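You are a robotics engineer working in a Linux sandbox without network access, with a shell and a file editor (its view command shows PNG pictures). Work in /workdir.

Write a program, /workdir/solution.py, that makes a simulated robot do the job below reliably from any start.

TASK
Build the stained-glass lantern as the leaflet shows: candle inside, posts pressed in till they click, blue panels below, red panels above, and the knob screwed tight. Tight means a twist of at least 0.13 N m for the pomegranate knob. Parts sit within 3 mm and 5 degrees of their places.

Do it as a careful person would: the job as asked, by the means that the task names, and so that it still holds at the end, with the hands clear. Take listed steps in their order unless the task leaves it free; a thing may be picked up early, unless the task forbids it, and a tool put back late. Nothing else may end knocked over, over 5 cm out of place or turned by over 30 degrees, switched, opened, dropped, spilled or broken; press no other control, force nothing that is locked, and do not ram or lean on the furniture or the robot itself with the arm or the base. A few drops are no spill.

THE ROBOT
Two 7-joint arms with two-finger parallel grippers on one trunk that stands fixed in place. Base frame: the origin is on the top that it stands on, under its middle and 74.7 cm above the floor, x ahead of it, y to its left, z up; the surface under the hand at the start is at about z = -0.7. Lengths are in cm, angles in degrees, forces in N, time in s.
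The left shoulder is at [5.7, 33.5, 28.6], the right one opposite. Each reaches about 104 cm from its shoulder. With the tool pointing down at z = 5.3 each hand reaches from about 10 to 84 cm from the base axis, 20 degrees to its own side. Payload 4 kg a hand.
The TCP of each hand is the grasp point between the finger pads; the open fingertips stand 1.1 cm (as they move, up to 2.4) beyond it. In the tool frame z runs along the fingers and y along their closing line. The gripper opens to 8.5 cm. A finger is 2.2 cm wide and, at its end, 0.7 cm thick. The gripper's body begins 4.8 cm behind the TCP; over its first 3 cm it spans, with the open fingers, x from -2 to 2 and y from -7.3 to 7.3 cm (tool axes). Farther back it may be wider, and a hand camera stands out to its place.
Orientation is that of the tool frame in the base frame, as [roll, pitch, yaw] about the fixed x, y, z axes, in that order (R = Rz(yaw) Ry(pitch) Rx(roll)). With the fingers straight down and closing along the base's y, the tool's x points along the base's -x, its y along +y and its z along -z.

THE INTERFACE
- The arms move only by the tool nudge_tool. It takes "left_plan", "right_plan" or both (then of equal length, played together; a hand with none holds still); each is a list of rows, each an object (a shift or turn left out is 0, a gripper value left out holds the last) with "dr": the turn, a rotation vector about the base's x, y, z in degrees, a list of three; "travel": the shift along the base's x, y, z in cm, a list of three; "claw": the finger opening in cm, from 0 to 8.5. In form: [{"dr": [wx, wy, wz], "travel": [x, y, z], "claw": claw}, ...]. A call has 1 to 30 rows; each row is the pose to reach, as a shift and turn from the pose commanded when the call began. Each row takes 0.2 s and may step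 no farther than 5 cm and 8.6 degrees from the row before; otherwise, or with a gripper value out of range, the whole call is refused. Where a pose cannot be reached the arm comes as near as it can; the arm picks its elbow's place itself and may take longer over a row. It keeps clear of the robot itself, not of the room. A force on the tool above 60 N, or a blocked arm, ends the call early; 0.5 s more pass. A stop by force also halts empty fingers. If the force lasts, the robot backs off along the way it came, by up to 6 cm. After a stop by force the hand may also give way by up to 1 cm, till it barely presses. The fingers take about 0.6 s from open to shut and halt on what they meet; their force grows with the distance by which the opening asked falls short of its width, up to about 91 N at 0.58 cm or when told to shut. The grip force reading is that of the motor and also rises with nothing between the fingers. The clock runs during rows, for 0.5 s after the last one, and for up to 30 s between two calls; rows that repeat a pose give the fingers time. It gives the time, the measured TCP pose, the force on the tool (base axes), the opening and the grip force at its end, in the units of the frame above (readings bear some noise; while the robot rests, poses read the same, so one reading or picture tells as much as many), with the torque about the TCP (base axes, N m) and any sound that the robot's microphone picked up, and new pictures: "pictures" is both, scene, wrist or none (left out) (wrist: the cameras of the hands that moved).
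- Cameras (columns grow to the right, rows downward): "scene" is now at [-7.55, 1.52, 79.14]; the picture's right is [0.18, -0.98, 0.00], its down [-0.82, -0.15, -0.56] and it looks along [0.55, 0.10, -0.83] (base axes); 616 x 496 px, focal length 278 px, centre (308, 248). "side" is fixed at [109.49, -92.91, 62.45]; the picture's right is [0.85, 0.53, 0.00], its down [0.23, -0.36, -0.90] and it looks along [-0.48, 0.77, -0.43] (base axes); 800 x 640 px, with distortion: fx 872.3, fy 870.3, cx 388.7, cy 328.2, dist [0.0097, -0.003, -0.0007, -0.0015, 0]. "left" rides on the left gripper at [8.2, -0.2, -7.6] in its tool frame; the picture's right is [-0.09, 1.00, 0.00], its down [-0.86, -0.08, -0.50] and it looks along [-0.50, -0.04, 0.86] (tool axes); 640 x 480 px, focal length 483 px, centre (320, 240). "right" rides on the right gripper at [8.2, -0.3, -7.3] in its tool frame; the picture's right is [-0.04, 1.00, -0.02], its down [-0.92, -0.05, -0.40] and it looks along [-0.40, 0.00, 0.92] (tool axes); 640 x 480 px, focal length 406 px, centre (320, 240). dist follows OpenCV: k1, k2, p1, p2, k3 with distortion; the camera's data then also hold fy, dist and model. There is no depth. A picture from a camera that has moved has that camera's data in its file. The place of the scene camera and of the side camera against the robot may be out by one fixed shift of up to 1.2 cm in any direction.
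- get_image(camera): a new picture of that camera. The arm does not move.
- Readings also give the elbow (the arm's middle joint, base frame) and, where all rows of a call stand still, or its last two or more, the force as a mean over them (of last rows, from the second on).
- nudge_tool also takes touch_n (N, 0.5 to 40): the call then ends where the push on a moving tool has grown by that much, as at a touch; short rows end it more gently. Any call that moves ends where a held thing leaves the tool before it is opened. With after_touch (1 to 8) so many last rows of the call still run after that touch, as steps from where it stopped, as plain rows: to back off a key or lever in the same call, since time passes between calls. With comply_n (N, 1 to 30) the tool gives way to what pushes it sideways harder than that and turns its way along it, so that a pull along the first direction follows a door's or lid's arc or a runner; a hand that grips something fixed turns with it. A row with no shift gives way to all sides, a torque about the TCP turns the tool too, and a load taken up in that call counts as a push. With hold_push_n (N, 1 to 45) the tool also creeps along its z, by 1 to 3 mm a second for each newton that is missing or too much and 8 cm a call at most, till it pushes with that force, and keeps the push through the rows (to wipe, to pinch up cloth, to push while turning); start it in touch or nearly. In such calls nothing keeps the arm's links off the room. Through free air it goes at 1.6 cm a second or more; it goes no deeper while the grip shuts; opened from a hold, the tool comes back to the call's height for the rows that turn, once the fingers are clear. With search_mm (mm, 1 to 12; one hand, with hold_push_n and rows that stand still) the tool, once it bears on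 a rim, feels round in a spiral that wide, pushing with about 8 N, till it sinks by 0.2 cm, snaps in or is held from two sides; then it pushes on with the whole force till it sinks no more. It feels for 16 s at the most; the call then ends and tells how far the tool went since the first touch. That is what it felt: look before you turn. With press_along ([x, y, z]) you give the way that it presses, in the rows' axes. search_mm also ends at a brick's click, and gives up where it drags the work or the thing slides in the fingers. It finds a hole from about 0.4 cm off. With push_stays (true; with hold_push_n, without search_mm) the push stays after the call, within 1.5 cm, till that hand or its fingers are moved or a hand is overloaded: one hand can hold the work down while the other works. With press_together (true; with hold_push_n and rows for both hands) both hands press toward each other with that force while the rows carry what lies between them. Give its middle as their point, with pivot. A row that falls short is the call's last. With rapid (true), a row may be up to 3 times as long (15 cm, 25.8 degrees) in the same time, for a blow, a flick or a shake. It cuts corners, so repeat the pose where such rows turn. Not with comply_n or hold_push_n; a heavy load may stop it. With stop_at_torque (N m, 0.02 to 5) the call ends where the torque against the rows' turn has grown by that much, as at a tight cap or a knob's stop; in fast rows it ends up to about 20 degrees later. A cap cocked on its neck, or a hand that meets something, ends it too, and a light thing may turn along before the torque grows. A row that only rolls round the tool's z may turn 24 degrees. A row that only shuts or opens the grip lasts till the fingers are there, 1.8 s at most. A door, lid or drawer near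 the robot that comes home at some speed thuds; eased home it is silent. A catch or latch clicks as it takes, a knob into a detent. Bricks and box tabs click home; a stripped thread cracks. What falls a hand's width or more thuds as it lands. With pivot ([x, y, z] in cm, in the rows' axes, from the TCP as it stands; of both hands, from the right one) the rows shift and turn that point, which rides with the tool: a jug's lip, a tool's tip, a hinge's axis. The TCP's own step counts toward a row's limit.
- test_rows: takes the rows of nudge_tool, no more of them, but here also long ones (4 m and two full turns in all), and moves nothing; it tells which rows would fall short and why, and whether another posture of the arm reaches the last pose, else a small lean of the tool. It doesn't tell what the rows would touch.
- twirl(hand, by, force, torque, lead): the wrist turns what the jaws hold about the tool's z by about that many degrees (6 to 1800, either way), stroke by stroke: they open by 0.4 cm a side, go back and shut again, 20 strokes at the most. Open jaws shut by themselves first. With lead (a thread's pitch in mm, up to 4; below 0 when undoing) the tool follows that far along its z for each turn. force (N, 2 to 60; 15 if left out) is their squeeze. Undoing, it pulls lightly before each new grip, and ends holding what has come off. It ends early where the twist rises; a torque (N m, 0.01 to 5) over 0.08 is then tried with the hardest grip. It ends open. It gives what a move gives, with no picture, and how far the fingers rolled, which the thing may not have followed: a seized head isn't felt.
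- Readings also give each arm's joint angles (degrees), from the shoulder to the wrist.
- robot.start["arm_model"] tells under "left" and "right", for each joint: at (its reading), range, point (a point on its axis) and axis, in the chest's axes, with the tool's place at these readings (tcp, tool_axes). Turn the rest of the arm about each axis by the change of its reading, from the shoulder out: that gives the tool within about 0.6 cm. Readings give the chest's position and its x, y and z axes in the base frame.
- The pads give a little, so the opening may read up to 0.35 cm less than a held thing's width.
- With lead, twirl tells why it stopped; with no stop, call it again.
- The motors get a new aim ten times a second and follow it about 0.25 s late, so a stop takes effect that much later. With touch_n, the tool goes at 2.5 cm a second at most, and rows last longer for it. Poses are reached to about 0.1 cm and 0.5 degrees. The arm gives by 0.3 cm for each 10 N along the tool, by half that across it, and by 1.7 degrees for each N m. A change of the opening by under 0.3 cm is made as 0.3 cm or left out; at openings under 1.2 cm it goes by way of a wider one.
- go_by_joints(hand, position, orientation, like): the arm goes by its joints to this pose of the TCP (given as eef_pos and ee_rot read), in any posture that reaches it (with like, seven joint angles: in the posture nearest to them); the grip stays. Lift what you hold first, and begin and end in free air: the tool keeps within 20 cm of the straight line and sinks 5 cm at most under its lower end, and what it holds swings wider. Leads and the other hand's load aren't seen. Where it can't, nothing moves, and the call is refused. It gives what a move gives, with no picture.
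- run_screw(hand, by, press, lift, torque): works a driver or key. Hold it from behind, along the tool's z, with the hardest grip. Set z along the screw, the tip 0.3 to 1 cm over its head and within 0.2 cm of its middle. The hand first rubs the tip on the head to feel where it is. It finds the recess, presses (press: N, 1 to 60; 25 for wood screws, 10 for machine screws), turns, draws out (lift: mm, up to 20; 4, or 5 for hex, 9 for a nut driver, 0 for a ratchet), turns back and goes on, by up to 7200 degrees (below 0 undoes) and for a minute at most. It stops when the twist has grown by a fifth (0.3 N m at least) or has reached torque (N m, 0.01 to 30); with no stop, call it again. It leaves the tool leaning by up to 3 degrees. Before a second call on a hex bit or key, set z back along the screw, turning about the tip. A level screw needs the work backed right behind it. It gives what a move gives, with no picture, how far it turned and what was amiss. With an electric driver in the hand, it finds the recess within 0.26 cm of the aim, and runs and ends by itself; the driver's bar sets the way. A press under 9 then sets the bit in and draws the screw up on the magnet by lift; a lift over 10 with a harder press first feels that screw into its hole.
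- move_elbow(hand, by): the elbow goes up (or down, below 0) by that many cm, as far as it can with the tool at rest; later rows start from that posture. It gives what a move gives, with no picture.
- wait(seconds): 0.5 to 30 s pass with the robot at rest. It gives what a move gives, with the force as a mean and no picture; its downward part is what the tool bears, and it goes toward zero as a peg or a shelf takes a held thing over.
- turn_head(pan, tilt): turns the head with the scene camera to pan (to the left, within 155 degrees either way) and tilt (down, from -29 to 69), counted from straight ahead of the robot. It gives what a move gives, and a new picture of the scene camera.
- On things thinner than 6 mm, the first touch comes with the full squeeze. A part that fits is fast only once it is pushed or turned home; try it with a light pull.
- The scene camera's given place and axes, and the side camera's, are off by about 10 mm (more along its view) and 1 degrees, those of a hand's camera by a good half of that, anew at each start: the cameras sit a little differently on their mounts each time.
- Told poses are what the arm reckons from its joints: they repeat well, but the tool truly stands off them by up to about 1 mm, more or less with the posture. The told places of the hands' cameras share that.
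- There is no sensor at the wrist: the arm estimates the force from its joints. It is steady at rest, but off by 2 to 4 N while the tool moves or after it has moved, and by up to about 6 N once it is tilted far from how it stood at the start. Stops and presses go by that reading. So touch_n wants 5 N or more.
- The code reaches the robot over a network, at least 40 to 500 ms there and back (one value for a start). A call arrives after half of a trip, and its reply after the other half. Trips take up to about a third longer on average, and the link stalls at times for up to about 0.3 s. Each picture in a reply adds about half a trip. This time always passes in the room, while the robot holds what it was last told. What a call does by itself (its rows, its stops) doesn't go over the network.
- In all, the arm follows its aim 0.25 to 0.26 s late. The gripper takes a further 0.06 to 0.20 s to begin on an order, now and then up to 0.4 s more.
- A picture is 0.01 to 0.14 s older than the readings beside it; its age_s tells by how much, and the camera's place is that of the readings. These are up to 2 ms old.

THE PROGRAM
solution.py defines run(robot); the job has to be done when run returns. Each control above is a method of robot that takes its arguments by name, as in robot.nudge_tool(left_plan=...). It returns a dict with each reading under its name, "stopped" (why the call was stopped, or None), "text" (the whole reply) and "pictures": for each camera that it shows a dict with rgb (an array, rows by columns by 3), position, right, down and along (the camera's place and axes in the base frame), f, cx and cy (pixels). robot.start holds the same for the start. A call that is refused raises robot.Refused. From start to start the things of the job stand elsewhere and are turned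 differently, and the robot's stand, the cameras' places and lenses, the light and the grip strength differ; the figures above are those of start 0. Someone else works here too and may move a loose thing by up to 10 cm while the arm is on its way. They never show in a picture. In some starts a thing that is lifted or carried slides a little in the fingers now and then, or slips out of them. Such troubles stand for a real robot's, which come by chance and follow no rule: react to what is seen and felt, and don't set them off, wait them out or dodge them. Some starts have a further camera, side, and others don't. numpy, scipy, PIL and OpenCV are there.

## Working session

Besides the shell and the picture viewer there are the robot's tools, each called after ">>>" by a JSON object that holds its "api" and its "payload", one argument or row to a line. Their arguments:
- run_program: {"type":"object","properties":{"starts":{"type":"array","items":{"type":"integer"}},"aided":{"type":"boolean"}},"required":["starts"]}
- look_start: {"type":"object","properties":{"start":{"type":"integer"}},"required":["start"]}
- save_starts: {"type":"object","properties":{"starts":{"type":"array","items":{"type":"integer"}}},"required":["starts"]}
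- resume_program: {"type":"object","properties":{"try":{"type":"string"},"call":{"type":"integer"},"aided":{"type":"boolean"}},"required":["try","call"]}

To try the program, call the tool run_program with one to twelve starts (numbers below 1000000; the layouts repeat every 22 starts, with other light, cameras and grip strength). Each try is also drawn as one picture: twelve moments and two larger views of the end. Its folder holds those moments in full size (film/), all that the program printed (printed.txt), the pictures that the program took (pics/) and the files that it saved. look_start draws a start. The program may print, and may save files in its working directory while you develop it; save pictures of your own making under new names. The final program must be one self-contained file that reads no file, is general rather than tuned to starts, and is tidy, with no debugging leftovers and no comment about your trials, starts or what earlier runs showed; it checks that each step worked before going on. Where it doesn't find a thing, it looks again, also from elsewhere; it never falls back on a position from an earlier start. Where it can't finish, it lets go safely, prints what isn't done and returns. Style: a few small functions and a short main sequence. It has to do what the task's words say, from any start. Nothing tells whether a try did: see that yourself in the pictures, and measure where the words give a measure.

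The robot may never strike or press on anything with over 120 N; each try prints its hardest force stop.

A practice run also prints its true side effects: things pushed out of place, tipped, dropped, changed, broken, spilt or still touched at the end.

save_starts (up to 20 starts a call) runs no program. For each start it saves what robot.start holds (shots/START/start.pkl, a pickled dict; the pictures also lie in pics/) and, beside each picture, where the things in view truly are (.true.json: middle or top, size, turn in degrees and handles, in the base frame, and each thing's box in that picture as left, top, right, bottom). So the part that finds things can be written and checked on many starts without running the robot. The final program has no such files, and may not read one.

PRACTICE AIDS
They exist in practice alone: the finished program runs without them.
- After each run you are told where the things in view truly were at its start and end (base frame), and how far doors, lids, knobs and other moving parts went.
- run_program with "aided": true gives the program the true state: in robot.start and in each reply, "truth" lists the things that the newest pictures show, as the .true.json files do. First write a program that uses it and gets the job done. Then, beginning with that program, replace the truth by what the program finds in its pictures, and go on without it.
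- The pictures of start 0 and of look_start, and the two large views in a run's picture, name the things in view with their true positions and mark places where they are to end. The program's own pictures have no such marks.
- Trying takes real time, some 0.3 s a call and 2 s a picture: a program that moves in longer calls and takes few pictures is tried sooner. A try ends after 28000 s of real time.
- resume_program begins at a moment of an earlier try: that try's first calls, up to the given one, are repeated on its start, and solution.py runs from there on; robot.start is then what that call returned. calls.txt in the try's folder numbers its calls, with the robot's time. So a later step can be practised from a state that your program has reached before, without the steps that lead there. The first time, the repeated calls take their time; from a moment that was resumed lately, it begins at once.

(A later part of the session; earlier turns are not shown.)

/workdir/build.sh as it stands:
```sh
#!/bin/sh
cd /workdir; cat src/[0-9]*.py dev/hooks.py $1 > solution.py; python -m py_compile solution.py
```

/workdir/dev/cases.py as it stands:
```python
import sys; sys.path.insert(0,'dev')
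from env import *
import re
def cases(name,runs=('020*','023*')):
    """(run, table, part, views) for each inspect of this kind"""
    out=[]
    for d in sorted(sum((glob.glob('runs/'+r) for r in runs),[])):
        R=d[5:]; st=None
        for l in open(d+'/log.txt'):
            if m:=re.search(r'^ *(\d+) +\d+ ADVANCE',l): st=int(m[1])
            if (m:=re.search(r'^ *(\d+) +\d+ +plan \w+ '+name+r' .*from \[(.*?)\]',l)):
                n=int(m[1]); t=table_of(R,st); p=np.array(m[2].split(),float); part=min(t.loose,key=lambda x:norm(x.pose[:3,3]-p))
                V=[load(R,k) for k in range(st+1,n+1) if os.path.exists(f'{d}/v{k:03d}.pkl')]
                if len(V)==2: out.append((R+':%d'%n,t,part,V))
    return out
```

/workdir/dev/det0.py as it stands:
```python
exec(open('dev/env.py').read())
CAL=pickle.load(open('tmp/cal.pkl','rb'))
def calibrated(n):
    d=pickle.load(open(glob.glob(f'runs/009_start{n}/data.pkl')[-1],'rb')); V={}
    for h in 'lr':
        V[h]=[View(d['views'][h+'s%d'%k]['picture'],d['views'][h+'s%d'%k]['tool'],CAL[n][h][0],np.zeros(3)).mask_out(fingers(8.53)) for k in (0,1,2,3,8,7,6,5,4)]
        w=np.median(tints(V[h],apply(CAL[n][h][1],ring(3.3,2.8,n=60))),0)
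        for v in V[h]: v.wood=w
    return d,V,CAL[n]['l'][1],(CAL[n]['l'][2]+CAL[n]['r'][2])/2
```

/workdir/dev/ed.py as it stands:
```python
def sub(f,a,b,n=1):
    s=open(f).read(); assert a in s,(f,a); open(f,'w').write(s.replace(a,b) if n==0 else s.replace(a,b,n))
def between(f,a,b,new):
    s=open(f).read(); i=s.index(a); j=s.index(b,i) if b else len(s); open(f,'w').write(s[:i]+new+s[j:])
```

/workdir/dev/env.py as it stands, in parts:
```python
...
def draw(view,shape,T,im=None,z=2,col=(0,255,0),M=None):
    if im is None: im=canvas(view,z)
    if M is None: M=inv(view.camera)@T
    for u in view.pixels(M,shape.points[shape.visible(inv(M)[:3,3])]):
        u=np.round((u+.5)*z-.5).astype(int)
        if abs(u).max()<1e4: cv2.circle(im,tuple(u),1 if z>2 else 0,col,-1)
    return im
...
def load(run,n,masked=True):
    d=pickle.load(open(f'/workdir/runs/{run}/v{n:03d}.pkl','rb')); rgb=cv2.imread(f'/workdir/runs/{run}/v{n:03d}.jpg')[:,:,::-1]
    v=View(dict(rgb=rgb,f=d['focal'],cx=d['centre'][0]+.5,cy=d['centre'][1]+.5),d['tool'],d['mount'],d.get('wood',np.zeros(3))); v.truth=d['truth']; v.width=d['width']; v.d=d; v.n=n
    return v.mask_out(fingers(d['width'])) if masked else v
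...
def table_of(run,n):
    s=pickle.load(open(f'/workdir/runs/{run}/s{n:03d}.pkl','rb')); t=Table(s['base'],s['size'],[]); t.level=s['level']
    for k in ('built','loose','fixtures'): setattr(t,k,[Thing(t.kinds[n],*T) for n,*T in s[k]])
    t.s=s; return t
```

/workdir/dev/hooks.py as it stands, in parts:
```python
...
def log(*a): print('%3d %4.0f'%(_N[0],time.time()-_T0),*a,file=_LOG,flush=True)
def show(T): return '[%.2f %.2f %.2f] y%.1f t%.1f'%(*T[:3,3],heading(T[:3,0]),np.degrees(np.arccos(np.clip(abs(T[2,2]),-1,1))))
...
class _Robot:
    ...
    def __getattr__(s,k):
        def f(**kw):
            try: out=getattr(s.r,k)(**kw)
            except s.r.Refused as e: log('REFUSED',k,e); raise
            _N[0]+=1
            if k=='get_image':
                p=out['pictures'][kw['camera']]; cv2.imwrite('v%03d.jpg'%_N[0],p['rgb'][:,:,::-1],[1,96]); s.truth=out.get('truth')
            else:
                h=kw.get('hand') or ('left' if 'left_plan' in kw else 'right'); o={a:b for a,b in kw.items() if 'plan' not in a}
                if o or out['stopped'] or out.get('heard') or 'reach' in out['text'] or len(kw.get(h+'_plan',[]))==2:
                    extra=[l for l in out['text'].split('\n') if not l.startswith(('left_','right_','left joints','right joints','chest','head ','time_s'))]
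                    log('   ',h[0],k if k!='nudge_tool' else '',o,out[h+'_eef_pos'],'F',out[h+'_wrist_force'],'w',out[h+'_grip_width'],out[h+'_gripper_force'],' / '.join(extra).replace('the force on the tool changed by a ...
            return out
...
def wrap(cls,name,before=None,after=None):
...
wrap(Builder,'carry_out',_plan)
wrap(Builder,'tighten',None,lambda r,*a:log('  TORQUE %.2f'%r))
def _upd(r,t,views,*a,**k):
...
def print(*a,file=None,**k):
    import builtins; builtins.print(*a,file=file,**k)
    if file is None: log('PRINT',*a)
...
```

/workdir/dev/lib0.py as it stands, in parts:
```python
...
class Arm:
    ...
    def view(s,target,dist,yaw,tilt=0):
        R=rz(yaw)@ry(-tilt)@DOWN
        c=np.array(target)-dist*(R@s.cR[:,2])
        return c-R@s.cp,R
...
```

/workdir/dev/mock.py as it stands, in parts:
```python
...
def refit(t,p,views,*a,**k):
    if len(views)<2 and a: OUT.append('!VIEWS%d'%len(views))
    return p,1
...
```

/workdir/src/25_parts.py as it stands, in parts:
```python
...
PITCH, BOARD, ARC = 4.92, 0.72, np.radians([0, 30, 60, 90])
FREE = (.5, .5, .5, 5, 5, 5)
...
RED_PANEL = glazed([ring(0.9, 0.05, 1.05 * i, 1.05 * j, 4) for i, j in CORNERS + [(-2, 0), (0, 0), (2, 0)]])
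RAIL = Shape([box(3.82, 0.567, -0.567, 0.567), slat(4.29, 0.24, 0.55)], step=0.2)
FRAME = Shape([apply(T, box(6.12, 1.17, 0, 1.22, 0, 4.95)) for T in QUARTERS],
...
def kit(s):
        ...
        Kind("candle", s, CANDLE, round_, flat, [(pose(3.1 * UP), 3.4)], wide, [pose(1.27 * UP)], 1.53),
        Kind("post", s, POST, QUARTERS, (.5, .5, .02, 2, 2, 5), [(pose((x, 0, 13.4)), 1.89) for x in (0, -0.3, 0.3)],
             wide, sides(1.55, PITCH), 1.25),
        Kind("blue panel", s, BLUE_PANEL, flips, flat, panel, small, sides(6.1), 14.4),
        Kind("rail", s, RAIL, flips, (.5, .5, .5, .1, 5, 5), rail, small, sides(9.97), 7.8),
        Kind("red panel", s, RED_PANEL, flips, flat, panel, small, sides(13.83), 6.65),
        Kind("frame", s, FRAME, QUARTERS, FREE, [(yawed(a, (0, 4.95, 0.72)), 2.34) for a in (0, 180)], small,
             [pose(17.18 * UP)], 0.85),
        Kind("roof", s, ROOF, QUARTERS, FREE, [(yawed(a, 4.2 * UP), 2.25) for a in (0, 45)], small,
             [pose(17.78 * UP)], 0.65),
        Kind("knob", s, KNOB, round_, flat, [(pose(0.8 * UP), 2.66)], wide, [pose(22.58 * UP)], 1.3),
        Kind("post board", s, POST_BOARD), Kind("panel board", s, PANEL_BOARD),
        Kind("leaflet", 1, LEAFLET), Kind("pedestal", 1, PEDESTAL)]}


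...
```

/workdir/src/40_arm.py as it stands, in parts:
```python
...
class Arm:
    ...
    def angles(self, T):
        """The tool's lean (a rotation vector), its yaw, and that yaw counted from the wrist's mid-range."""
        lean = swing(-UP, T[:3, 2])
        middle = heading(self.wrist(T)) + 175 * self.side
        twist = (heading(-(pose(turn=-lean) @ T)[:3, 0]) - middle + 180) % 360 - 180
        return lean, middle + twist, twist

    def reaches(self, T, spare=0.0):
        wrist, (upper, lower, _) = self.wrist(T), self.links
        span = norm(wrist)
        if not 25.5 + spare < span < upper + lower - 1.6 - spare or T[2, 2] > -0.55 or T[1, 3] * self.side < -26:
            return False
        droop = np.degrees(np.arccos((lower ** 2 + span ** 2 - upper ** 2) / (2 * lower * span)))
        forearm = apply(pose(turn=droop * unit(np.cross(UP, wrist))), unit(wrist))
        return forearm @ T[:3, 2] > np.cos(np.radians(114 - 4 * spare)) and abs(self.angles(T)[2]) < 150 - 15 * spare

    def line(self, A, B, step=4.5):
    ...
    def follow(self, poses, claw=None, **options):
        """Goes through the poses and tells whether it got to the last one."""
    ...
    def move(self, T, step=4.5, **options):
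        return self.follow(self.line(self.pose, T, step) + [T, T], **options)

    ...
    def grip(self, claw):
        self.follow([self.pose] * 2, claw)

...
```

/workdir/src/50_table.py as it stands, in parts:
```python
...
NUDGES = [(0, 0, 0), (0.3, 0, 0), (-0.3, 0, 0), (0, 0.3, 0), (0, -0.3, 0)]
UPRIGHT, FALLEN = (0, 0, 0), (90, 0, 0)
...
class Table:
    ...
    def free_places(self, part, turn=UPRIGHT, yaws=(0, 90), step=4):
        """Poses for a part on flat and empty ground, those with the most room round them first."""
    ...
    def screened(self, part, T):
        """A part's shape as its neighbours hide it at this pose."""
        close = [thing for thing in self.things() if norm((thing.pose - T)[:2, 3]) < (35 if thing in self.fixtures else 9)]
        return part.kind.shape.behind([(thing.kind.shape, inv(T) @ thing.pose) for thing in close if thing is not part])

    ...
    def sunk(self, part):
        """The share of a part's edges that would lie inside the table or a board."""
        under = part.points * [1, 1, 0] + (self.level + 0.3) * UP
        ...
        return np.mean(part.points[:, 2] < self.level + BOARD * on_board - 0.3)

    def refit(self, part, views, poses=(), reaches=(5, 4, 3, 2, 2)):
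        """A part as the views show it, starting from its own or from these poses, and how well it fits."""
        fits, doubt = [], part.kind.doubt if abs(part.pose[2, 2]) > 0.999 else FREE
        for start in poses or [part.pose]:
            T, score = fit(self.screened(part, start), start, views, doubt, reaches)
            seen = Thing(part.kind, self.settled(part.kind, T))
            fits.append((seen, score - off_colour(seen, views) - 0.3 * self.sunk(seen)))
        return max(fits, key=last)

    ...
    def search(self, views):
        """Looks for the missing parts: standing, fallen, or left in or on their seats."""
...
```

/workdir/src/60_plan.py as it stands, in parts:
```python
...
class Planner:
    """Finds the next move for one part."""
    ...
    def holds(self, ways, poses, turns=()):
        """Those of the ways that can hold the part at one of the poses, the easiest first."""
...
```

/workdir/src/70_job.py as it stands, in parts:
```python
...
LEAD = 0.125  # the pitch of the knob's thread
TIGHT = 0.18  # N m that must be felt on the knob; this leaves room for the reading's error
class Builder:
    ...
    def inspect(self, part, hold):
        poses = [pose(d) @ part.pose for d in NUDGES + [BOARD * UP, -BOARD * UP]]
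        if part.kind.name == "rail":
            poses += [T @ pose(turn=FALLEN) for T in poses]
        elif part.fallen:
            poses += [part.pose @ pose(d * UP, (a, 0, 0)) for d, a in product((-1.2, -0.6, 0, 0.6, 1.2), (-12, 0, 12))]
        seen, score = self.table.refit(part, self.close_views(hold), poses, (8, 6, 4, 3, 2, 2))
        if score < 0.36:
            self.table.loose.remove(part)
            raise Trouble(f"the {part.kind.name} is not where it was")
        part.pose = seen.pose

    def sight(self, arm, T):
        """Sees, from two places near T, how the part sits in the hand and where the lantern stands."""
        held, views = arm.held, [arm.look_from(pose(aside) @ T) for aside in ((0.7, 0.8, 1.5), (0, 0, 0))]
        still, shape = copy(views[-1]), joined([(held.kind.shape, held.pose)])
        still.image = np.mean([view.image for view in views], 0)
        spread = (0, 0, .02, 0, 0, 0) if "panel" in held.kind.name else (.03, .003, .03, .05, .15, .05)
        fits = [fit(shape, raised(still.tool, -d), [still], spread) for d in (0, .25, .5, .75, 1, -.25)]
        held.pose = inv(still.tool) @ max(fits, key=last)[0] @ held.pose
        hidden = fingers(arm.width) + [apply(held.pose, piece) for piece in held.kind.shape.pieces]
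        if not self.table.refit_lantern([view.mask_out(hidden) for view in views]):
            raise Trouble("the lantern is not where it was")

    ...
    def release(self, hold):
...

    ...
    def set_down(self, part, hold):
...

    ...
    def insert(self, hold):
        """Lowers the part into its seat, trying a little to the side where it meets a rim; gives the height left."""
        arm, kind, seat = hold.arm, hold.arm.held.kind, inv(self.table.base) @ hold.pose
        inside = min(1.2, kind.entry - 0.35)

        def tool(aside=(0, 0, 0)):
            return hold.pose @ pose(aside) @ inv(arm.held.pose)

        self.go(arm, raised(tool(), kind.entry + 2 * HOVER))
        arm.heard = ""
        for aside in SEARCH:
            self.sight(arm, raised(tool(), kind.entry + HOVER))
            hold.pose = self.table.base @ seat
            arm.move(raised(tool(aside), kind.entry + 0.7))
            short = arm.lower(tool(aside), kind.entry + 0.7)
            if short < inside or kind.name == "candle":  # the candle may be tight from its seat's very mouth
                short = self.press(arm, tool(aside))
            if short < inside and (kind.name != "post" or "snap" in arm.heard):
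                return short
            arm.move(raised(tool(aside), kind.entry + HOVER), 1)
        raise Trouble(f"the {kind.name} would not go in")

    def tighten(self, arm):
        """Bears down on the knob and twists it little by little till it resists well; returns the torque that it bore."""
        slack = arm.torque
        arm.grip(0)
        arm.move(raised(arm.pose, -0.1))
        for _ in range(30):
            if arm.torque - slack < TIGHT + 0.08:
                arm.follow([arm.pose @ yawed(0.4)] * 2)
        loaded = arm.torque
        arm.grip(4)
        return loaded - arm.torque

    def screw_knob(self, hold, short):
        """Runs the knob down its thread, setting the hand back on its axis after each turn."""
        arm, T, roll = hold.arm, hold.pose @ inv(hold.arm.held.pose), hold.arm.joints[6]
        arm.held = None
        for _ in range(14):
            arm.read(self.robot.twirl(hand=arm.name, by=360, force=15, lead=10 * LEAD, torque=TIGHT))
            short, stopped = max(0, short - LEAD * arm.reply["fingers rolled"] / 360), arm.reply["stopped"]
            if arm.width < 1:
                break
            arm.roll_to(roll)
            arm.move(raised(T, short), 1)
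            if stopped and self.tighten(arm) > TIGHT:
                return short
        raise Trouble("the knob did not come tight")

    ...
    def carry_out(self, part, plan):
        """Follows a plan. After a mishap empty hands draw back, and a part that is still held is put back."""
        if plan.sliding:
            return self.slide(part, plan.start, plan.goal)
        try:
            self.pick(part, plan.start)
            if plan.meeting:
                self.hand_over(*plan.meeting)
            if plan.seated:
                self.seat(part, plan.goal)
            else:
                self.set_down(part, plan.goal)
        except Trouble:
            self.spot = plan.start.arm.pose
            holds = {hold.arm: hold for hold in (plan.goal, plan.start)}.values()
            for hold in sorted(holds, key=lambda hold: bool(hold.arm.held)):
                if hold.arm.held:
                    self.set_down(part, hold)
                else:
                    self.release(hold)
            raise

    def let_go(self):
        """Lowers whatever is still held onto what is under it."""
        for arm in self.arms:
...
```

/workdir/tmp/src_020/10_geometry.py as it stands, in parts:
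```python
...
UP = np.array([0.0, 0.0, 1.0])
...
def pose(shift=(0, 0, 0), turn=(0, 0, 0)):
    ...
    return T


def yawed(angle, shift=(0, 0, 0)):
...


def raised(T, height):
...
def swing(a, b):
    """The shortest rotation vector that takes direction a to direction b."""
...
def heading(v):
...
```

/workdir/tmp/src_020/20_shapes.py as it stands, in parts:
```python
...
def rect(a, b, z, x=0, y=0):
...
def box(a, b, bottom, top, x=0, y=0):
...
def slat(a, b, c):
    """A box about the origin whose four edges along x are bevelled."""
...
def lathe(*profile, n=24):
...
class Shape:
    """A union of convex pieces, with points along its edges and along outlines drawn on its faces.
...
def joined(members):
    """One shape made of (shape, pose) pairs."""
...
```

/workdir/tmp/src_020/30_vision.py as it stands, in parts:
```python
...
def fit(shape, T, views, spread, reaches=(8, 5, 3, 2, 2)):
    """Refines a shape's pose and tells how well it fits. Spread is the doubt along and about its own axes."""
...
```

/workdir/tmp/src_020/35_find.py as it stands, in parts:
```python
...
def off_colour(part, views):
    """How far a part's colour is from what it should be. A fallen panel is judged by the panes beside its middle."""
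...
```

View /tmp/m.png

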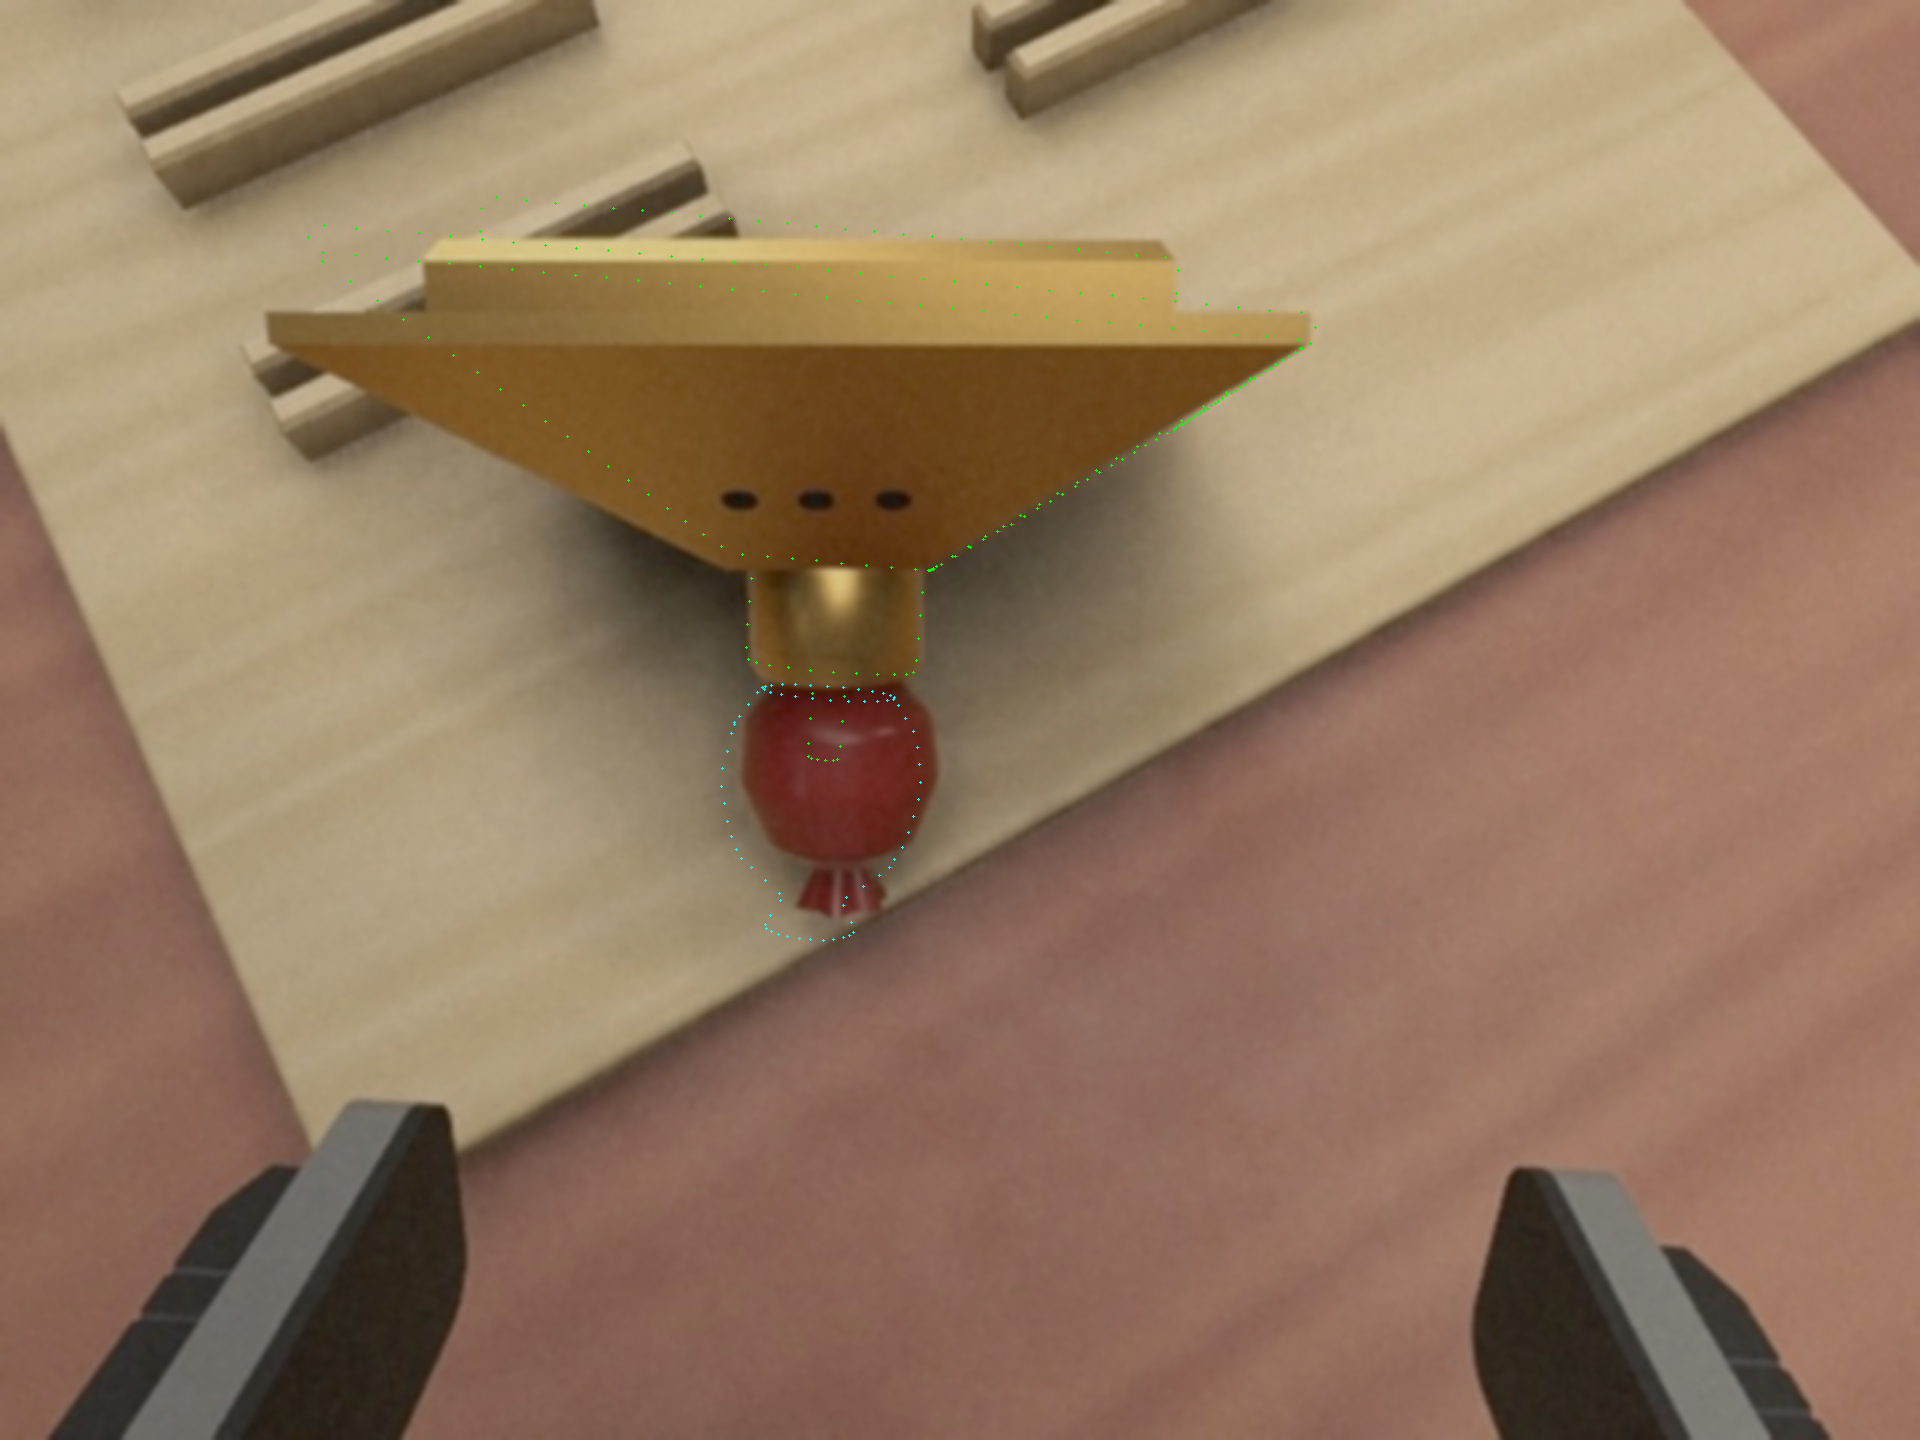

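```bash
cd /workdir && export OMP_NUM_THREADS=1 && cat > tmp/k.py <<'E'
import sys; sys.path.insert(0,'dev')
from cases import *
ims=[]
for R,t,part,V in cases('knob',('020_start30',))[3:7:2]:
    T,s=fit(part.kind.shape,part.pose,V,(.5,.5,.5,10,10,1),(12,8,5,3,2,2)); print(R,'%.2f'%s,show(T))
    roof=t.kinds['roof']; h=heading(T[:3,2]); top=T[:3,3]
    G=[yawed(h+c,top)@pose(turn=(0,90+b,0))@pose(-4.9*t.size*UP) for b in (10,15,20,25,30) for c in range(-16,17,2)]
    F,s2=max((fit(roof.shape,g,V,(.5,.5,.5,5,5,10),(20,12,8,5,3,2,2)) for g in G),key=last)
    T,s=fit(part.kind.shape,F@pose(4.9*t.size*UP),V,(.03,.03,.5,.01,.01,1),(12,8,5,3,2,2))
    print(s2,s,show(F),(inv(F)@T)[:3,3]/t.size)
    for v in V: ims.append(draw(v,part.kind.shape,T,draw(v,roof.shape,F,z=3),z=3,col=(255,255,0)))
cv2.imwrite('/tmp/m.png',ims[0][150:1000,200:1400])
E
python tmp/k.py
```

```text
020_start30:842 0.48 [37.96 -15.98 1.58] yaw 150.0 tilt 97.3
0.4229922009139276 0.4785341921482202 [41.78 -17.79 4.77] yaw -26.6 tilt 119.9 [0.014 0.048 4.96 ]
020_start30:866 0.48 [37.96 -15.91 1.70] yaw -29.6 tilt 100.6
0.42801069749709825 0.47948284280406667 [41.80 -17.68 4.78] yaw -26.1 tilt 120.0 [0.005 0.019 4.939]
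```

View /tmp/m.png

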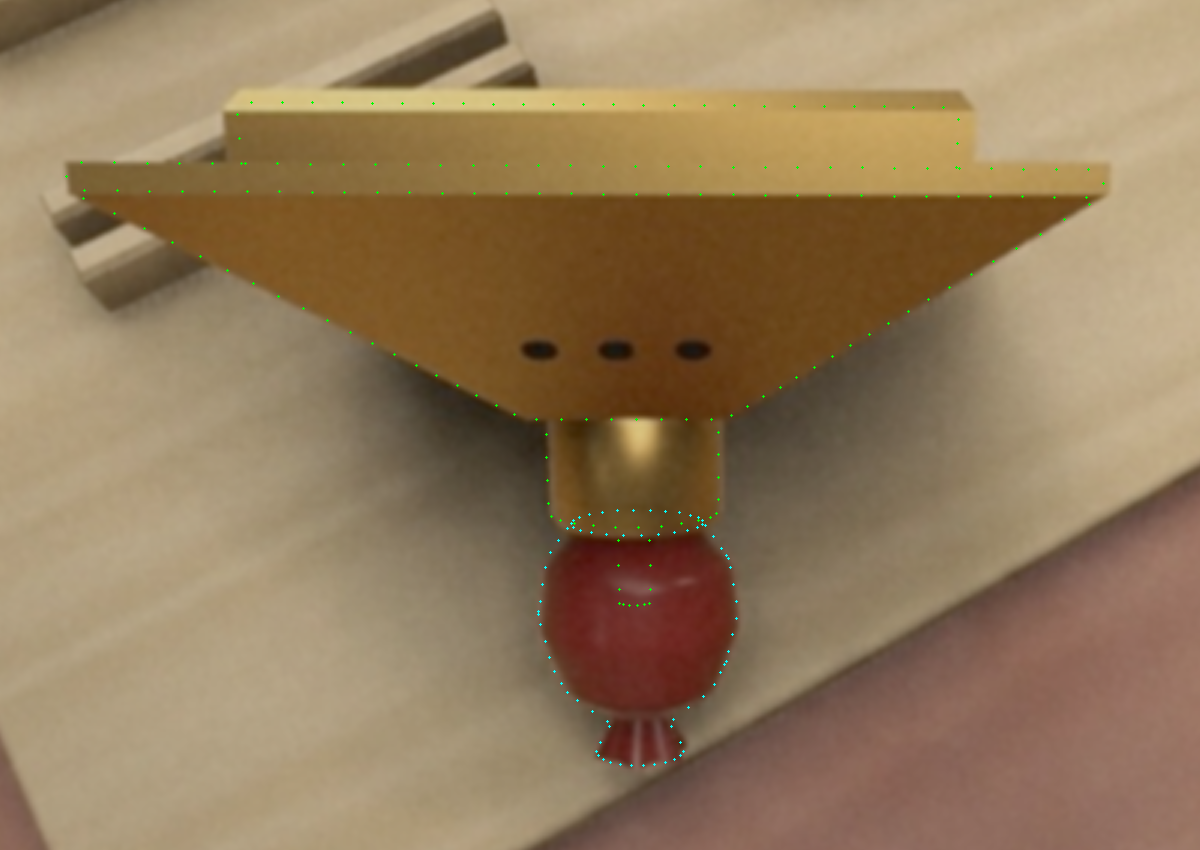

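```bash
cd /workdir && for f in runs/01[4-9]*/log.txt runs/02*/log.txt; do sed -n '/ADVANCE knob/,$p' $f | grep -E "left \[.*of (2\.|1\.)|twirl" | awk -v f=$f '/twirl/{match($0,/rolled: [0-9.]+/); r+=substr($0,RSTART+8,RLENGTH-8); if($0~/rose/&&!d){printf " stop@%.1f turns",r/360; d=1}; next} {printf "\n%s %s",f,$0; r=0; d=0}'; done; echo; grep -h -A14 "ADVANCE roof" runs/02*/log.txt | grep "left \["
```

```text
runs/014_start36/log.txt 631 1467    left [0.   0.   1.01] of 2.2
runs/020_start23/log.txt 535 1442    left [-0.    0.03 -0.02] of 2.0
runs/020_start23/log.txt 595 1649    left [-0.02 -0.02  0.01] of 2.0
runs/020_start23/log.txt 652 1837    left [0.06 0.02 0.  ] of 2.0
runs/020_start23/log.txt 708 2045    left [0.   0.08 0.  ] of 2.0
runs/020_start23/log.txt 764 2227    left [ 0.01  0.02 -0.86] of 2.0
runs/020_start30/log.txt 692 1790    left [ 0.02 -0.04  0.04] of 2.0
runs/020_start30/log.txt 709 1826    left [ 0.04 -0.03  0.94] of 2.0 stop@7.0 turns
runs/020_start30/log.txt 835 2931    left [ 0.02 -0.02  0.01] of 2.0
runs/020_start30/log.txt 848 2965    left [-0.02  0.   -0.05] of 2.0
runs/020_start30/log.txt 860 2995    left [-0.06  0.01 -0.02] of 2.0
runs/020_start30/log.txt 872 3023    left [-0.07  0.13 -0.03] of 2.0
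runs/020_start30/log.txt 884 3053    left [-0.03 -0.01 -0.02] of 2.0
runs/020_start30/log.txt 896 3084    left [-0.03  0.03 -0.05] of 2.0
runs/020_start30/log.txt 908 3115    left [-0.02 -0.02 -0.04] of 2.0
runs/020_start30/log.txt 920 3146    left [ 0.02  0.06 -0.02] of 2.0
runs/020_start30/log.txt 932 3176    left [-0.06  0.12  0.  ] of 2.0
runs/020_start30/log.txt 944 3205    left [ 0.03  0.05 -0.04] of 2.0
runs/020_start30/log.txt 956 3235    left [-0.01  0.07 -0.03] of 2.0
runs/020_start30/log.txt 968 3264    left [ 0.04 -0.03 -0.01] of 2.0
runs/020_start30/log.txt 980 3294    left [ 0.07  0.03 -0.05] of 2.0
runs/020_start30/log.txt 992 3323    left [ 0.07  0.12 -0.01] of 2.0
runs/020_start30/log.txt 1004 3352    left [-0.08  0.07 -0.05] of 2.0
runs/020_start30/log.txt 1016 3380    left [-0.06 -0.01 -0.01] of 2.0
runs/020_start30/log.txt 1028 3411    left [-0.05  0.05 -0.03] of 2.0
runs/020_start30/log.txt 1040 3441    left [ 0.06  0.07 -0.01] of 2.0
runs/020_start30/log.txt 1052 3470    left [ 0.01  0.1  -0.01] of 2.0
runs/020_start30/log.txt 1064 3501    left [0.1  0.18 0.  ] of 2.0
runs/020_start30/log.txt 1076 3531    left [ 0.08  0.1  -0.03] of 2.0
runs/020_start30/log.txt 1088 3561    left [ 0.02  0.11 -0.02] of 2.0
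runs/020_start30/log.txt 1100 3592    left [-0.04  0.1  -0.06] of 2.0
runs/020_start30/log.txt 1112 3622    left [ 0.07  0.01 -0.02] of 2.0
runs/020_start30/log.txt 1124 3652    left [-0.01  0.06 -0.05] of 2.0
runs/020_start30/log.txt 1136 3682    left [ 0.04  0.09 -0.  ] of 2.0
runs/020_start30/log.txt 1148 3711    left [-0.01  0.04 -0.04] of 2.0
runs/020_start30/log.txt 1160 3740    left [ 0.09 -0.02 -0.04] of 2.0
runs/020_start30/log.txt 1172 3768    left [ 0.02 -0.04 -0.03] of 2.0
runs/020_start30/log.txt 1184 3795    left [-0.02  0.04 -0.05] of 2.0
runs/020_start30/log.txt 1196 3823    left [ 0.01  0.07 -0.03] of 2.0
runs/020_start30/log.txt 1208 3849    left [-0.02 -0.02 -0.01] of 2.0
runs/022_start23/log.txt 535   46    left [-0.02  0.03  0.92] of 2.0 stop@6.6 turns
runs/023_start44/log.txt 579 1185    left [-0.02 -0.07  0.74] of 2.0 stop@5.4 turns
runs/023_start49/log.txt 698 1660    left [0.07 0.02 0.  ] of 2.0
runs/023_start49/log.txt 716 1704    left [-0.08  0.01  0.96] of 2.1 stop@7.0 turns
runs/023_start50/log.txt 790 1894    left [ 0.02 -0.01  0.86] of 2.0 stop@6.5 turns
512 1357    left [0.   0.   0.16] of 1.4
676 1749    left [ 0.   -0.06  0.1 ] of 1.4
558 1148    left [ 0.05 -0.05  0.05] of 1.3
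682 1626    left [ 0.02 -0.01  0.11] of 1.4
766 1826    left [ 0.06 -0.02  0.18] of 1.4
```

```bash
cd /workdir && cp -r src tmp/src_023 && cat > tmp/e.py <<'E'
import sys; sys.path.insert(0,'dev')
from ed import *
f='src/25_parts.py'
sub(f,'RAIL = Shape([box(3.82, 0.567, -0.567, 0.567), slat(4.29, 0.24, 0.55)], step=0.2)','RAIL = Shape([slat(3.86, 0.567, 0.567), slat(4.33, 0.24, 0.56)], step=0.2)')
between(f,'ROOF = ','KNOB = ','''ROOF = Shape([np.r_[box(4.8, 4.8, 0.76, 1.02), rect(1.22, 1.22, 3.55)], np.r_[rect(3.55, 3.55, 0), box(3.74, 3.74, 0.2, 0.8)],
              lathe((1.13, 3.4), (1.13, 4.91), (1, 5.06)), lathe((0.21, 5), (0.21, 6.12), n=12)])
''')
sub(f,'yawed(a, 4.2 * UP), 2.25','yawed(a, 4.32 * UP), 2.25')
sub(f,'[pose(17.78 * UP)], 0.65)','[pose(17.68 * UP)], 0.76)')
sub(f,'22.58','22.74')
f='src/50_table.py'
sub(f,'reaches=(5, 4, 3, 2, 2)):','reaches=(5, 4, 3, 2)):')
sub(f,'''        for start in poses or [part.pose]:
            T, score = fit(self.screened(part, start), start, views, doubt, reaches)
''','''        for T in poses or [part.pose]:
            for stage in (reaches, [2]):  # what hides the part changes as the fit moves it
                T, score = fit(self.screened(part, T), T, views, doubt, stage)
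''')
f='src/40_arm.py'
sub(f,'''        return forearm @ T[:3, 2] > np.cos(np.radians(114 - 4 * spare)) and abs(self.angles(T)[2]) < 150 - 15 * spare
''','''        bend = norm(swing(forearm, T[:3, 2]))
        return 22 + 4 * spare < bend < 114 - 4 * spare and abs(self.angles(T)[2]) < 150 - 15 * spare
''')
f='src/70_job.py'
sub(f,'poses, (8, 6, 4, 3, 2, 2))\n        if score < 0.36:','poses, (8, 6, 4, 3, 2))\n        if score < (0.25 if part.kind.name == "candle" else 0.36):  # the candle is as pale as the boards')
sub(f,'for d in (0, .25, .5, .75, 1, -.25)]','for d in np.arange(-0.25, 2.1, 0.25)]')
sub(f,'''            if short < inside or kind.name == "candle":  # the candle may be tight from its seat's very mouth''','''            if short < (kind.entry + 0.15 if kind.name == "candle" else inside):  # it may be tight from the very mouth''')
between(f,'    def tighten','    def screw_knob','''    def tighten(self, arm):
        """Twists the knob on, a little more each time, and tells whether the torque that it bore was enough."""
        for angle, depth in ((4, 0), (6, 0), (8, 0.1), (10, 0.1)):
            arm.grip(0)
            arm.follow([raised(arm.pose, -depth) @ yawed(min(a, angle)) for a in np.arange(0, angle + 1, 0.4)])
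            loaded = arm.torque
            arm.grip(4)
            if loaded - arm.torque > TIGHT:
                return True
        return False

''')
sub(f,'''            short, stopped = max(0, short - LEAD * arm.reply["fingers rolled"] / 360), arm.reply["stopped"]''','''            short, stopped = short - LEAD * arm.reply["fingers rolled"] / 360, arm.reply["stopped"]''')
sub(f,'''            arm.move(raised(T, short), 1)
            if stopped and self.tighten(arm) > TIGHT:''','''            arm.move(raised(T, max(short, -0.1)), 1)
            if (stopped or short < -0.3) and self.tighten(arm):''')
between(f,'            holds = {hold.arm: hold','            raise\n','''            holds = {hold.arm: hold for hold in (plan.goal, plan.start)}.values()
            for hold in sorted(holds, key=lambda hold: bool(hold.arm.held)):
                if not hold.arm.held:
                    self.release(hold)
                elif hold is plan.start:
                    self.set_down(part, hold)
                else:
                    for goal in Planner([hold.arm], self.table, part).holds([hold], self.table.free_places(part)[:60]):
                        self.set_down(part, goal)
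''')
sub(f,'and a part that is still held is put back.','and a part that is still held is put down.')
f='dev/hooks.py'
sub(f,"wrap(Builder,'tighten',None,lambda r,*a:log('  TORQUE %.2f'%r))","wrap(Builder,'tighten',None,lambda r,*a:log('  TORQUE',r))")
sub(f,"'F',out[h+'_wrist_force'],","'F',out[h+'_wrist_force'],'M',out[h+'_moment'][2],")
E
python tmp/e.py && ./build.sh && cat dev/det5.py dev/mock.py dev/stats.py
```

```text
exec(open('dev/det0.py').read())
_j=Table.refit; L={}
def j(t,g,v):
    o=_j(t,g,v); L[o[0]]=o[1]; return o
Table.refit=j
for n in (list(CAL)[int(sys.argv[1])::2] if int(sys.argv[1])<2 else [int(sys.argv[1])]):
    d,V,B,s=calibrated(n); t=time.time(); tb=Table(B,s,[]); left,right=V['l'],V['r']
    tb.take_stock(left,right); t=time.time()-t
    bad=[]
    for x in d['truth'][1:]:
        e,p=min(((norm(x['centre'][:2]-p.pose[:2,3]),p) for p in tb.loose),key=lambda a:a[0])
        tilt=np.degrees(np.arccos(min(1,abs(p.pose[2,2]))))
        if e>.3 or not all(w in x['name'] for w in p.kind.name.split()) or abs(tilt-x['tilt'])>3 or abs(p.points[:,2].min()-x['foot_top_z'][0])>.25: bad.append((x['name'],x['tilt'],p.kind.name,'%.2f'%e,round(tilt),'%.2f'%(p.points[:,2].min()-x['foot_top_z'][0])))
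    bad+=[('FALSE',p.kind.name,show(p.pose),round(L[p],2)) for p in tb.loose[1:] if p.kind.name in RIGHT_PARTS and min(norm(x['centre'][:2]-p.pose[:2,3]) for x in d['truth'])>1]
    print(n,len(tb.loose),[f.pose[:2,3].round(1).tolist() for f in tb.fixtures],'%.0fs'%t,bad or '')
    pickle.dump((B,s,[(t.kind.name,t.pose) for t in tb.loose],[(t.kind.name,t.pose) for t in tb.fixtures]),open(f'tmp/stock{n}.pkl','wb'))
exec(open('dev/plan0.py').read().split('def simulate')[0])
OUT=[]; CUR=[None]*3
def follow(a,poses,claw=None,**o):
    for A,B in zip([a.pose]+poses,poses): assert near(A,B,5,8.6),'step'
    if not o and not all(a.reaches(T,-.6) for T in poses): OUT.append('!UNREACH'+show(poses[-1]))
    key=tuple((id(x),x.pose.tobytes()) for x in CUR[0].loose+CUR[0].built)
    if CUR[1]!=key: CUR[1:]=key,CUR[0].heights()
    H=CUR[2]; w=round(a.width if not claw else claw,1); gaps=[H.gap(H.close,apply(T,hand_points(w))) for T in poses]
    if len(poses)>2 and not o and min(gaps)<min(-.05,gaps[0]-.05): OUT.append('!HIT%.1f'%min(gaps)+show(poses[np.argmin(gaps)]))
    a.pose=poses[-1]; a.heard='snap'
    a.reply={**a.reply,a.name+'_gripper_force':50}
    if claw is not None: a.width=claw or a.want
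    return True
fit=lambda shape,T,*a:(T,1)
Arm.unwind=lambda a:(OUT.append('U'),setattr(a,'pose',a.home),setattr(a,'joints',[0]*7))
Arm.follow=follow; Arm.look=lambda a:None
def lower(a,T,h): a.pose=T; return 0
Arm.lower=lower
def refit(t,p,views,*a,**k):
    if len(views)<2 and a: OUT.append('!VIEWS%d'%len(views))
    return p,1
Table.refit=refit
def sight(b,arm,T):
    for aside in ((0.7, 0.8, 1.5), (0, 0, 0)): arm.move(pose(aside) @ T)
Builder.sight=sight; Builder.screw_knob=lambda *a:None
Builder.check_seat=lambda b,part,hold,short:(len(b.close_views(hold))<2 and OUT.append('!CHECK'),b.table.build_in(part,hold.pose))
_g=Builder.grasp
def g(b,h,p): h.arm.want=h.grasp.width; _g(b,h,p)
Builder.grasp=g
_c=Builder.carry_out
def c(b,part,p):
    lean=np.degrees(np.arccos(-p.start.grasp.pose[2,2]))
    OUT.append(p.start.arm.name[0]+('H%s>%s'%(p.start.grasp.pose[:3,3].round(1),p.goal.grasp.pose[:3,3].round(1)) if p.meeting else '')+('%.0f'%lean if lean>1 else '') if p.seated else '%s(%s %s %s->%s)'%('HAND' if p.meeting else 'SLIDE' if p.sliding else 'relay',p.start.arm.name[0],part.kind.name,part.pose[:2,3].round(),p.goal.pose[:2,3].round())); _c(b,part,p)
Builder.carry_out=c
def simulate(b):
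    t=CUR[0]=b.table; OUT.clear()
    for a in b.arms: a.pose=a.home
    for i in range(30):
        todo=[k for k in map(t.kinds.get,STEPS) if t.free_seats(k)]
        if not todo: break
        try: b.advance(todo[0])
        except Trouble as e: OUT.append('FAIL %s %s'%(todo[0].name,e)); break
        except RuntimeError: break
    return ' '.join(OUT)
if __name__=='__main__':
    for n in sys.argv[1:]:
        b,t=setup(int(n)); t0=time.time(); print(n,simulate(b),'%.0fs'%(time.time()-t0))
import sys,re,glob,collections
import numpy as np
S=collections.defaultdict(list)
for d in sys.argv[1:]:
    kind=None; k=0; tag=d.split('start')[1]
    for l in open(d+'/log.txt'):
        if m:=re.search(r'ADVANCE ([a-z ]+)',l): kind=m[1].strip()
        if m:=re.search(r'fit (\w+) ([\d.]+) d\[(.*?)\]',l):
            what=m[1]
            if what=='sight': what=('held','lantern')[k%2]; k+=1
            S[what,kind].append((float(m[2]),float(m[3].split()[2]),tag+':'+l.split()[0]))
        if m:=re.search(r' left \[(.*?)\] of',l): S['left',kind].append((-float(m[1].split()[2]),float(m[1].split()[2]),tag+':'+l.split()[0]))
for key in sorted(S):
    v=sorted(S[key]); z=[x[1] for x in v]
    print('%-10s %-10s n%3d med %.2f'%(*key,len(v),v[len(v)//2][0]),' '.join('%.2f@%s'%(x[0],x[2]) for x in v[:4]),'| z %.2f %.2f %.2f'%(min(z),np.median(z),max(z)) if key[0]!='lantern' else '')
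```

```bash
cd /workdir && export OMP_NUM_THREADS=1 OPENBLAS_NUM_THREADS=1 && cat > tmp/c.py <<'E'
import sys; sys.path.insert(0,'dev')
from cases import *
for R,t,part,V in cases('rail'):
    x=min(V[0].truth+V[1].truth,key=lambda x:norm(x['centre']-part.pose[:3,3]))
    poses = [pose(d) @ part.pose for d in NUDGES + [BOARD * UP, -BOARD * UP]]
    a=t.refit(part,V,poses,(8,6,4,3,2)); b=t.refit(part,V,[T @ pose(turn=FALLEN) for T in poses],(8,6,4,3,2))
    if a[0].fallen: a,b=b,a
    w=max(a,b,key=last)[0]
    print(R,x['tilt'],'up %.2f side %.2f'%(a[1],b[1]),(w.pose[:3,3]-x['centre']).round(2))
for n in ('roof',):
  for R,t,part,V in cases(n):
    s,sc=t.refit(part,V,[pose(d) @ part.pose for d in NUDGES],(8,6,4,3,2)); T,_=fit(part.kind.shape,s.pose,V,FREE); print(R,n,'%.2f'%sc,(T[2,3]-t.level)/t.size-BOARD)
E
python tmp/c.py > tmp/c.out &
cat > tmp/d.py <<'E'
import sys; sys.path.insert(0,'dev')
from cases import *
import collections
S=collections.defaultdict(list)
for d in sorted(glob.glob('runs/023*')+glob.glob('runs/020*')):
    R=d[5:]; seen=set()
    for l in open(d+'/log.txt'):
        if m:=re.search(r'^ *(\d+) +\d+ ADVANCE',l): st=int(m[1]); t=None
        if (m:=re.search(r'^ *(\d+) +\d+ +fit sight',l)) and int(m[1]) not in seen:
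            n=int(m[1]); seen.add(n); t=t or table_of(R,st)
            ns=[k for k in range(n-4,n+1) if os.path.exists(f'{d}/v{k:03d}.pkl')][-2:]; views=[load(R,k) for k in ns]
            name,P=views[0].d['held']; kind=t.kinds[name]
            still, shape = copy(views[-1]), joined([(kind.shape, P)])
            still.image = np.mean([view.image for view in views], 0)
            spread = (0, 0, .02, 0, 0, 0) if "panel" in name else (.03, .003, .03, .05, .15, .05)
            ds=np.arange(-0.25, 2.1, 0.25); fits = [fit(shape, raised(still.tool, -d), [still], spread) for d in ds]
            z=np.array([(still.tool-T)[2,3] for T,s in fits]); s=np.array([s for T,s in fits]); b=s.argmax(); o=s[abs(z-z[b])>.3].max()
            S[name].append((s[b]-o,s[b],z[b],R[9:]+':%d'%n))
for k,v in S.items():
    print(k,len(v),' '.join('%.2f(%.2f z%.2f %s)'%x for x in sorted(v)[:4]),'| big',[(round(x[2],2),x[3]) for x in v if abs(x[2])>.4])
E
python tmp/d.py; wait; cat tmp/c.out
```

```text
candle 8 0.11(0.62 z-0.23 49:91) 0.13(0.27 z-0.25 50:235) 0.14(0.58 z-0.21 44:153) 0.14(0.49 z1.27 50:225) | big [(np.float64(1.27), '50:225')]
post 27 0.08(0.54 z-0.24 50:361) 0.09(0.61 z-0.18 44:221) 0.09(0.67 z-0.20 44:199) 0.10(0.71 z-0.20 44:177) | big []
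blue panel 24 0.04(0.58 z0.50 30:447) 0.04(0.64 z-0.00 61:246) 0.04(0.63 z-0.25 30:252) 0.05(0.61 z0.25 50:475) | big [(np.float64(0.5), '30:447')]
rail 57 0.05(0.33 z-0.01 61:305) 0.08(0.37 z-0.01 61:340) 0.09(0.35 z-0.01 61:396) 0.10(0.34 z-0.01 61:368) | big []
red panel 25 0.02(0.72 z0.75 30:588) 0.03(0.59 z-0.00 49:630) 0.04(0.39 z0.00 50:699) 0.04(0.68 z0.00 50:650) | big [(np.float64(0.75), '30:588')]
frame 5 0.04(0.54 z-0.26 23:489) 0.28(0.73 z-0.00 50:743) 0.31(0.79 z-0.03 49:659) 0.34(0.69 z0.29 30:653) | big []
roof 5 0.14(0.70 z0.07 49:680) 0.23(0.68 z-0.17 50:764) 0.23(0.67 z0.01 44:556) 0.40(0.62 z-0.06 30:674) | big []
knob 9 0.30(0.51 z0.02 49:714) 0.35(0.55 z-0.01 44:577) 0.35(0.60 z0.02 23:762) 0.42(0.55 z-0.02 30:707) | big []
020_start23:275 0 up 0.76 side 0.65 [ 0.04 -0.06  0.02]
020_start23:297 0 up 0.81 side 0.69 [-0.01 -0.04  0.02]
020_start23:318 90 up 0.59 side 0.82 [-0.07 -0.12 -0.02]
020_start23:355 90 up 0.61 side 0.79 [-0.03 -0.01  0.02]
020_start30:460 0 up 0.74 side 0.60 [0.01 0.03 0.04]
020_start30:481 0 up 0.70 side 0.60 [-0.01  0.03  0.04]
020_start30:503 0 up 0.47 side 0.45 [ 0.01  0.06 -0.3 ]
020_start30:525 0 up 0.73 side 0.62 [0.07 0.   0.  ]
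020_start30:537 0 up 0.74 side 0.59 [ 0.01 -0.03  0.  ]
023_start44:352 0 up 0.84 side 0.72 [0.05 0.08 0.07]
023_start44:374 0 up 0.75 side 0.65 [-0.02  0.1   0.05]
023_start44:397 0 up 0.76 side 0.66 [0.05 0.04 0.05]
023_start44:419 0 up 0.71 side 0.59 [-0.04  0.04  0.05]
023_start49:339 0 up 0.81 side 0.74 [-0.04  0.03  0.08]
023_start49:361 0 up 0.80 side 0.70 [ 0.05 -0.04  0.12]
023_start49:383 0 up 0.71 side 0.62 [ 0.05 -0.02  0.08]
023_start49:405 0 up 0.83 side 0.75 [ 0.01 -0.05  0.12]
023_start49:453 0 up 0.80 side 0.77 [-0.02  0.02  0.12]
023_start49:466 0 up 0.80 side 0.71 [0.04 0.01 0.08]
023_start50:532 0 up 0.84 side 0.71 [0.02 0.01 0.06]
023_start50:554 0 up 0.83 side 0.70 [ 0.02 -0.03  0.06]
023_start50:575 0 up 0.82 side 0.68 [-0.   -0.02  0.03]
023_start50:597 0 up 0.73 side 0.63 [ 0.05 -0.01  0.03]
023_start61:281 0 up 0.81 side 0.71 [-0.04  0.06 -0.04]
023_start61:502 0 up 0.74 side 0.66 [-0.02 -0.01  0.04]
023_start61:687 0 up 0.74 side 0.67 [-0.02 -0.04  0.04]
023_start61:1046 0 up 0.81 side 0.72 [0.1  0.04 0.24]
023_start61:1111 90 up 0.59 side 0.80 [-0.01  0.04  0.04]
020_start23:501 roof 0.65 0.07677120925259451
020_start30:665 roof 0.68 0.030672698415124433
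023_start44:547 roof 0.73 -0.08923651224208251
023_start49:671 roof 0.80 0.028140184811580427
023_start50:755 roof 0.82 -0.004997991484834263
```

```bash
cd /workdir && export OMP_NUM_THREADS=1 OPENBLAS_NUM_THREADS=1 && grep -E "^ *(447|588|252) .*true in" runs/020_start30/log.txt; grep -E "^ *(475|699) .*true in" runs/023_start50/log.txt
python - <<'E'
import sys; sys.path.insert(0,'dev')
from ed import *
sub('src/50_table.py','''            fits.append((seen, score - off_colour(seen, views) - 0.3 * self.sunk(seen)))''','''            on_side = part.kind.name == "rail" and seen.fallen  # this outline also fits an upright rail quite well
            fits.append((seen, score - off_colour(seen, views) - 0.3 * self.sunk(seen) - 0.06 * on_side))''')
E
(python dev/det5.py 0 > tmp/d0.out 2>&1 &) ; python dev/det5.py 1; sleep 20; cat tmp/d0.out
```

```text
252  586      true in hand [ 0.04 -0.05  0.01] tilt 0
447 1192      true in hand [ 0.09 -0.03 -0.54] tilt 0
588 1537      true in hand [-0.05  0.01 -1.03] tilt 1
475 1217      true in hand [-0.03 -0.01 -0.2 ] tilt 0
699 1683      true in hand [-0.05 -0.09  0.03] tilt 0
24 21 [[18.1, -1.9], [48.0, 30.1], [51.8, -24.6]] 56s 
28 21 [[26.5, -20.2], [53.6, 19.1], [57.0, -36.9]] 54s 
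35 21 [[24.1, 7.0], [56.1, 31.7], [61.4, -27.0]] 57s 
38 21 [[18.2, -1.9], [44.4, 36.4], [52.6, -19.5]] 45s 
41 21 [[23.5, -4.8], [56.6, 11.6], [52.7, -44.3]] 52s [('cross rail', 0, 'rail', '0.52', 4, '0.11')]
```

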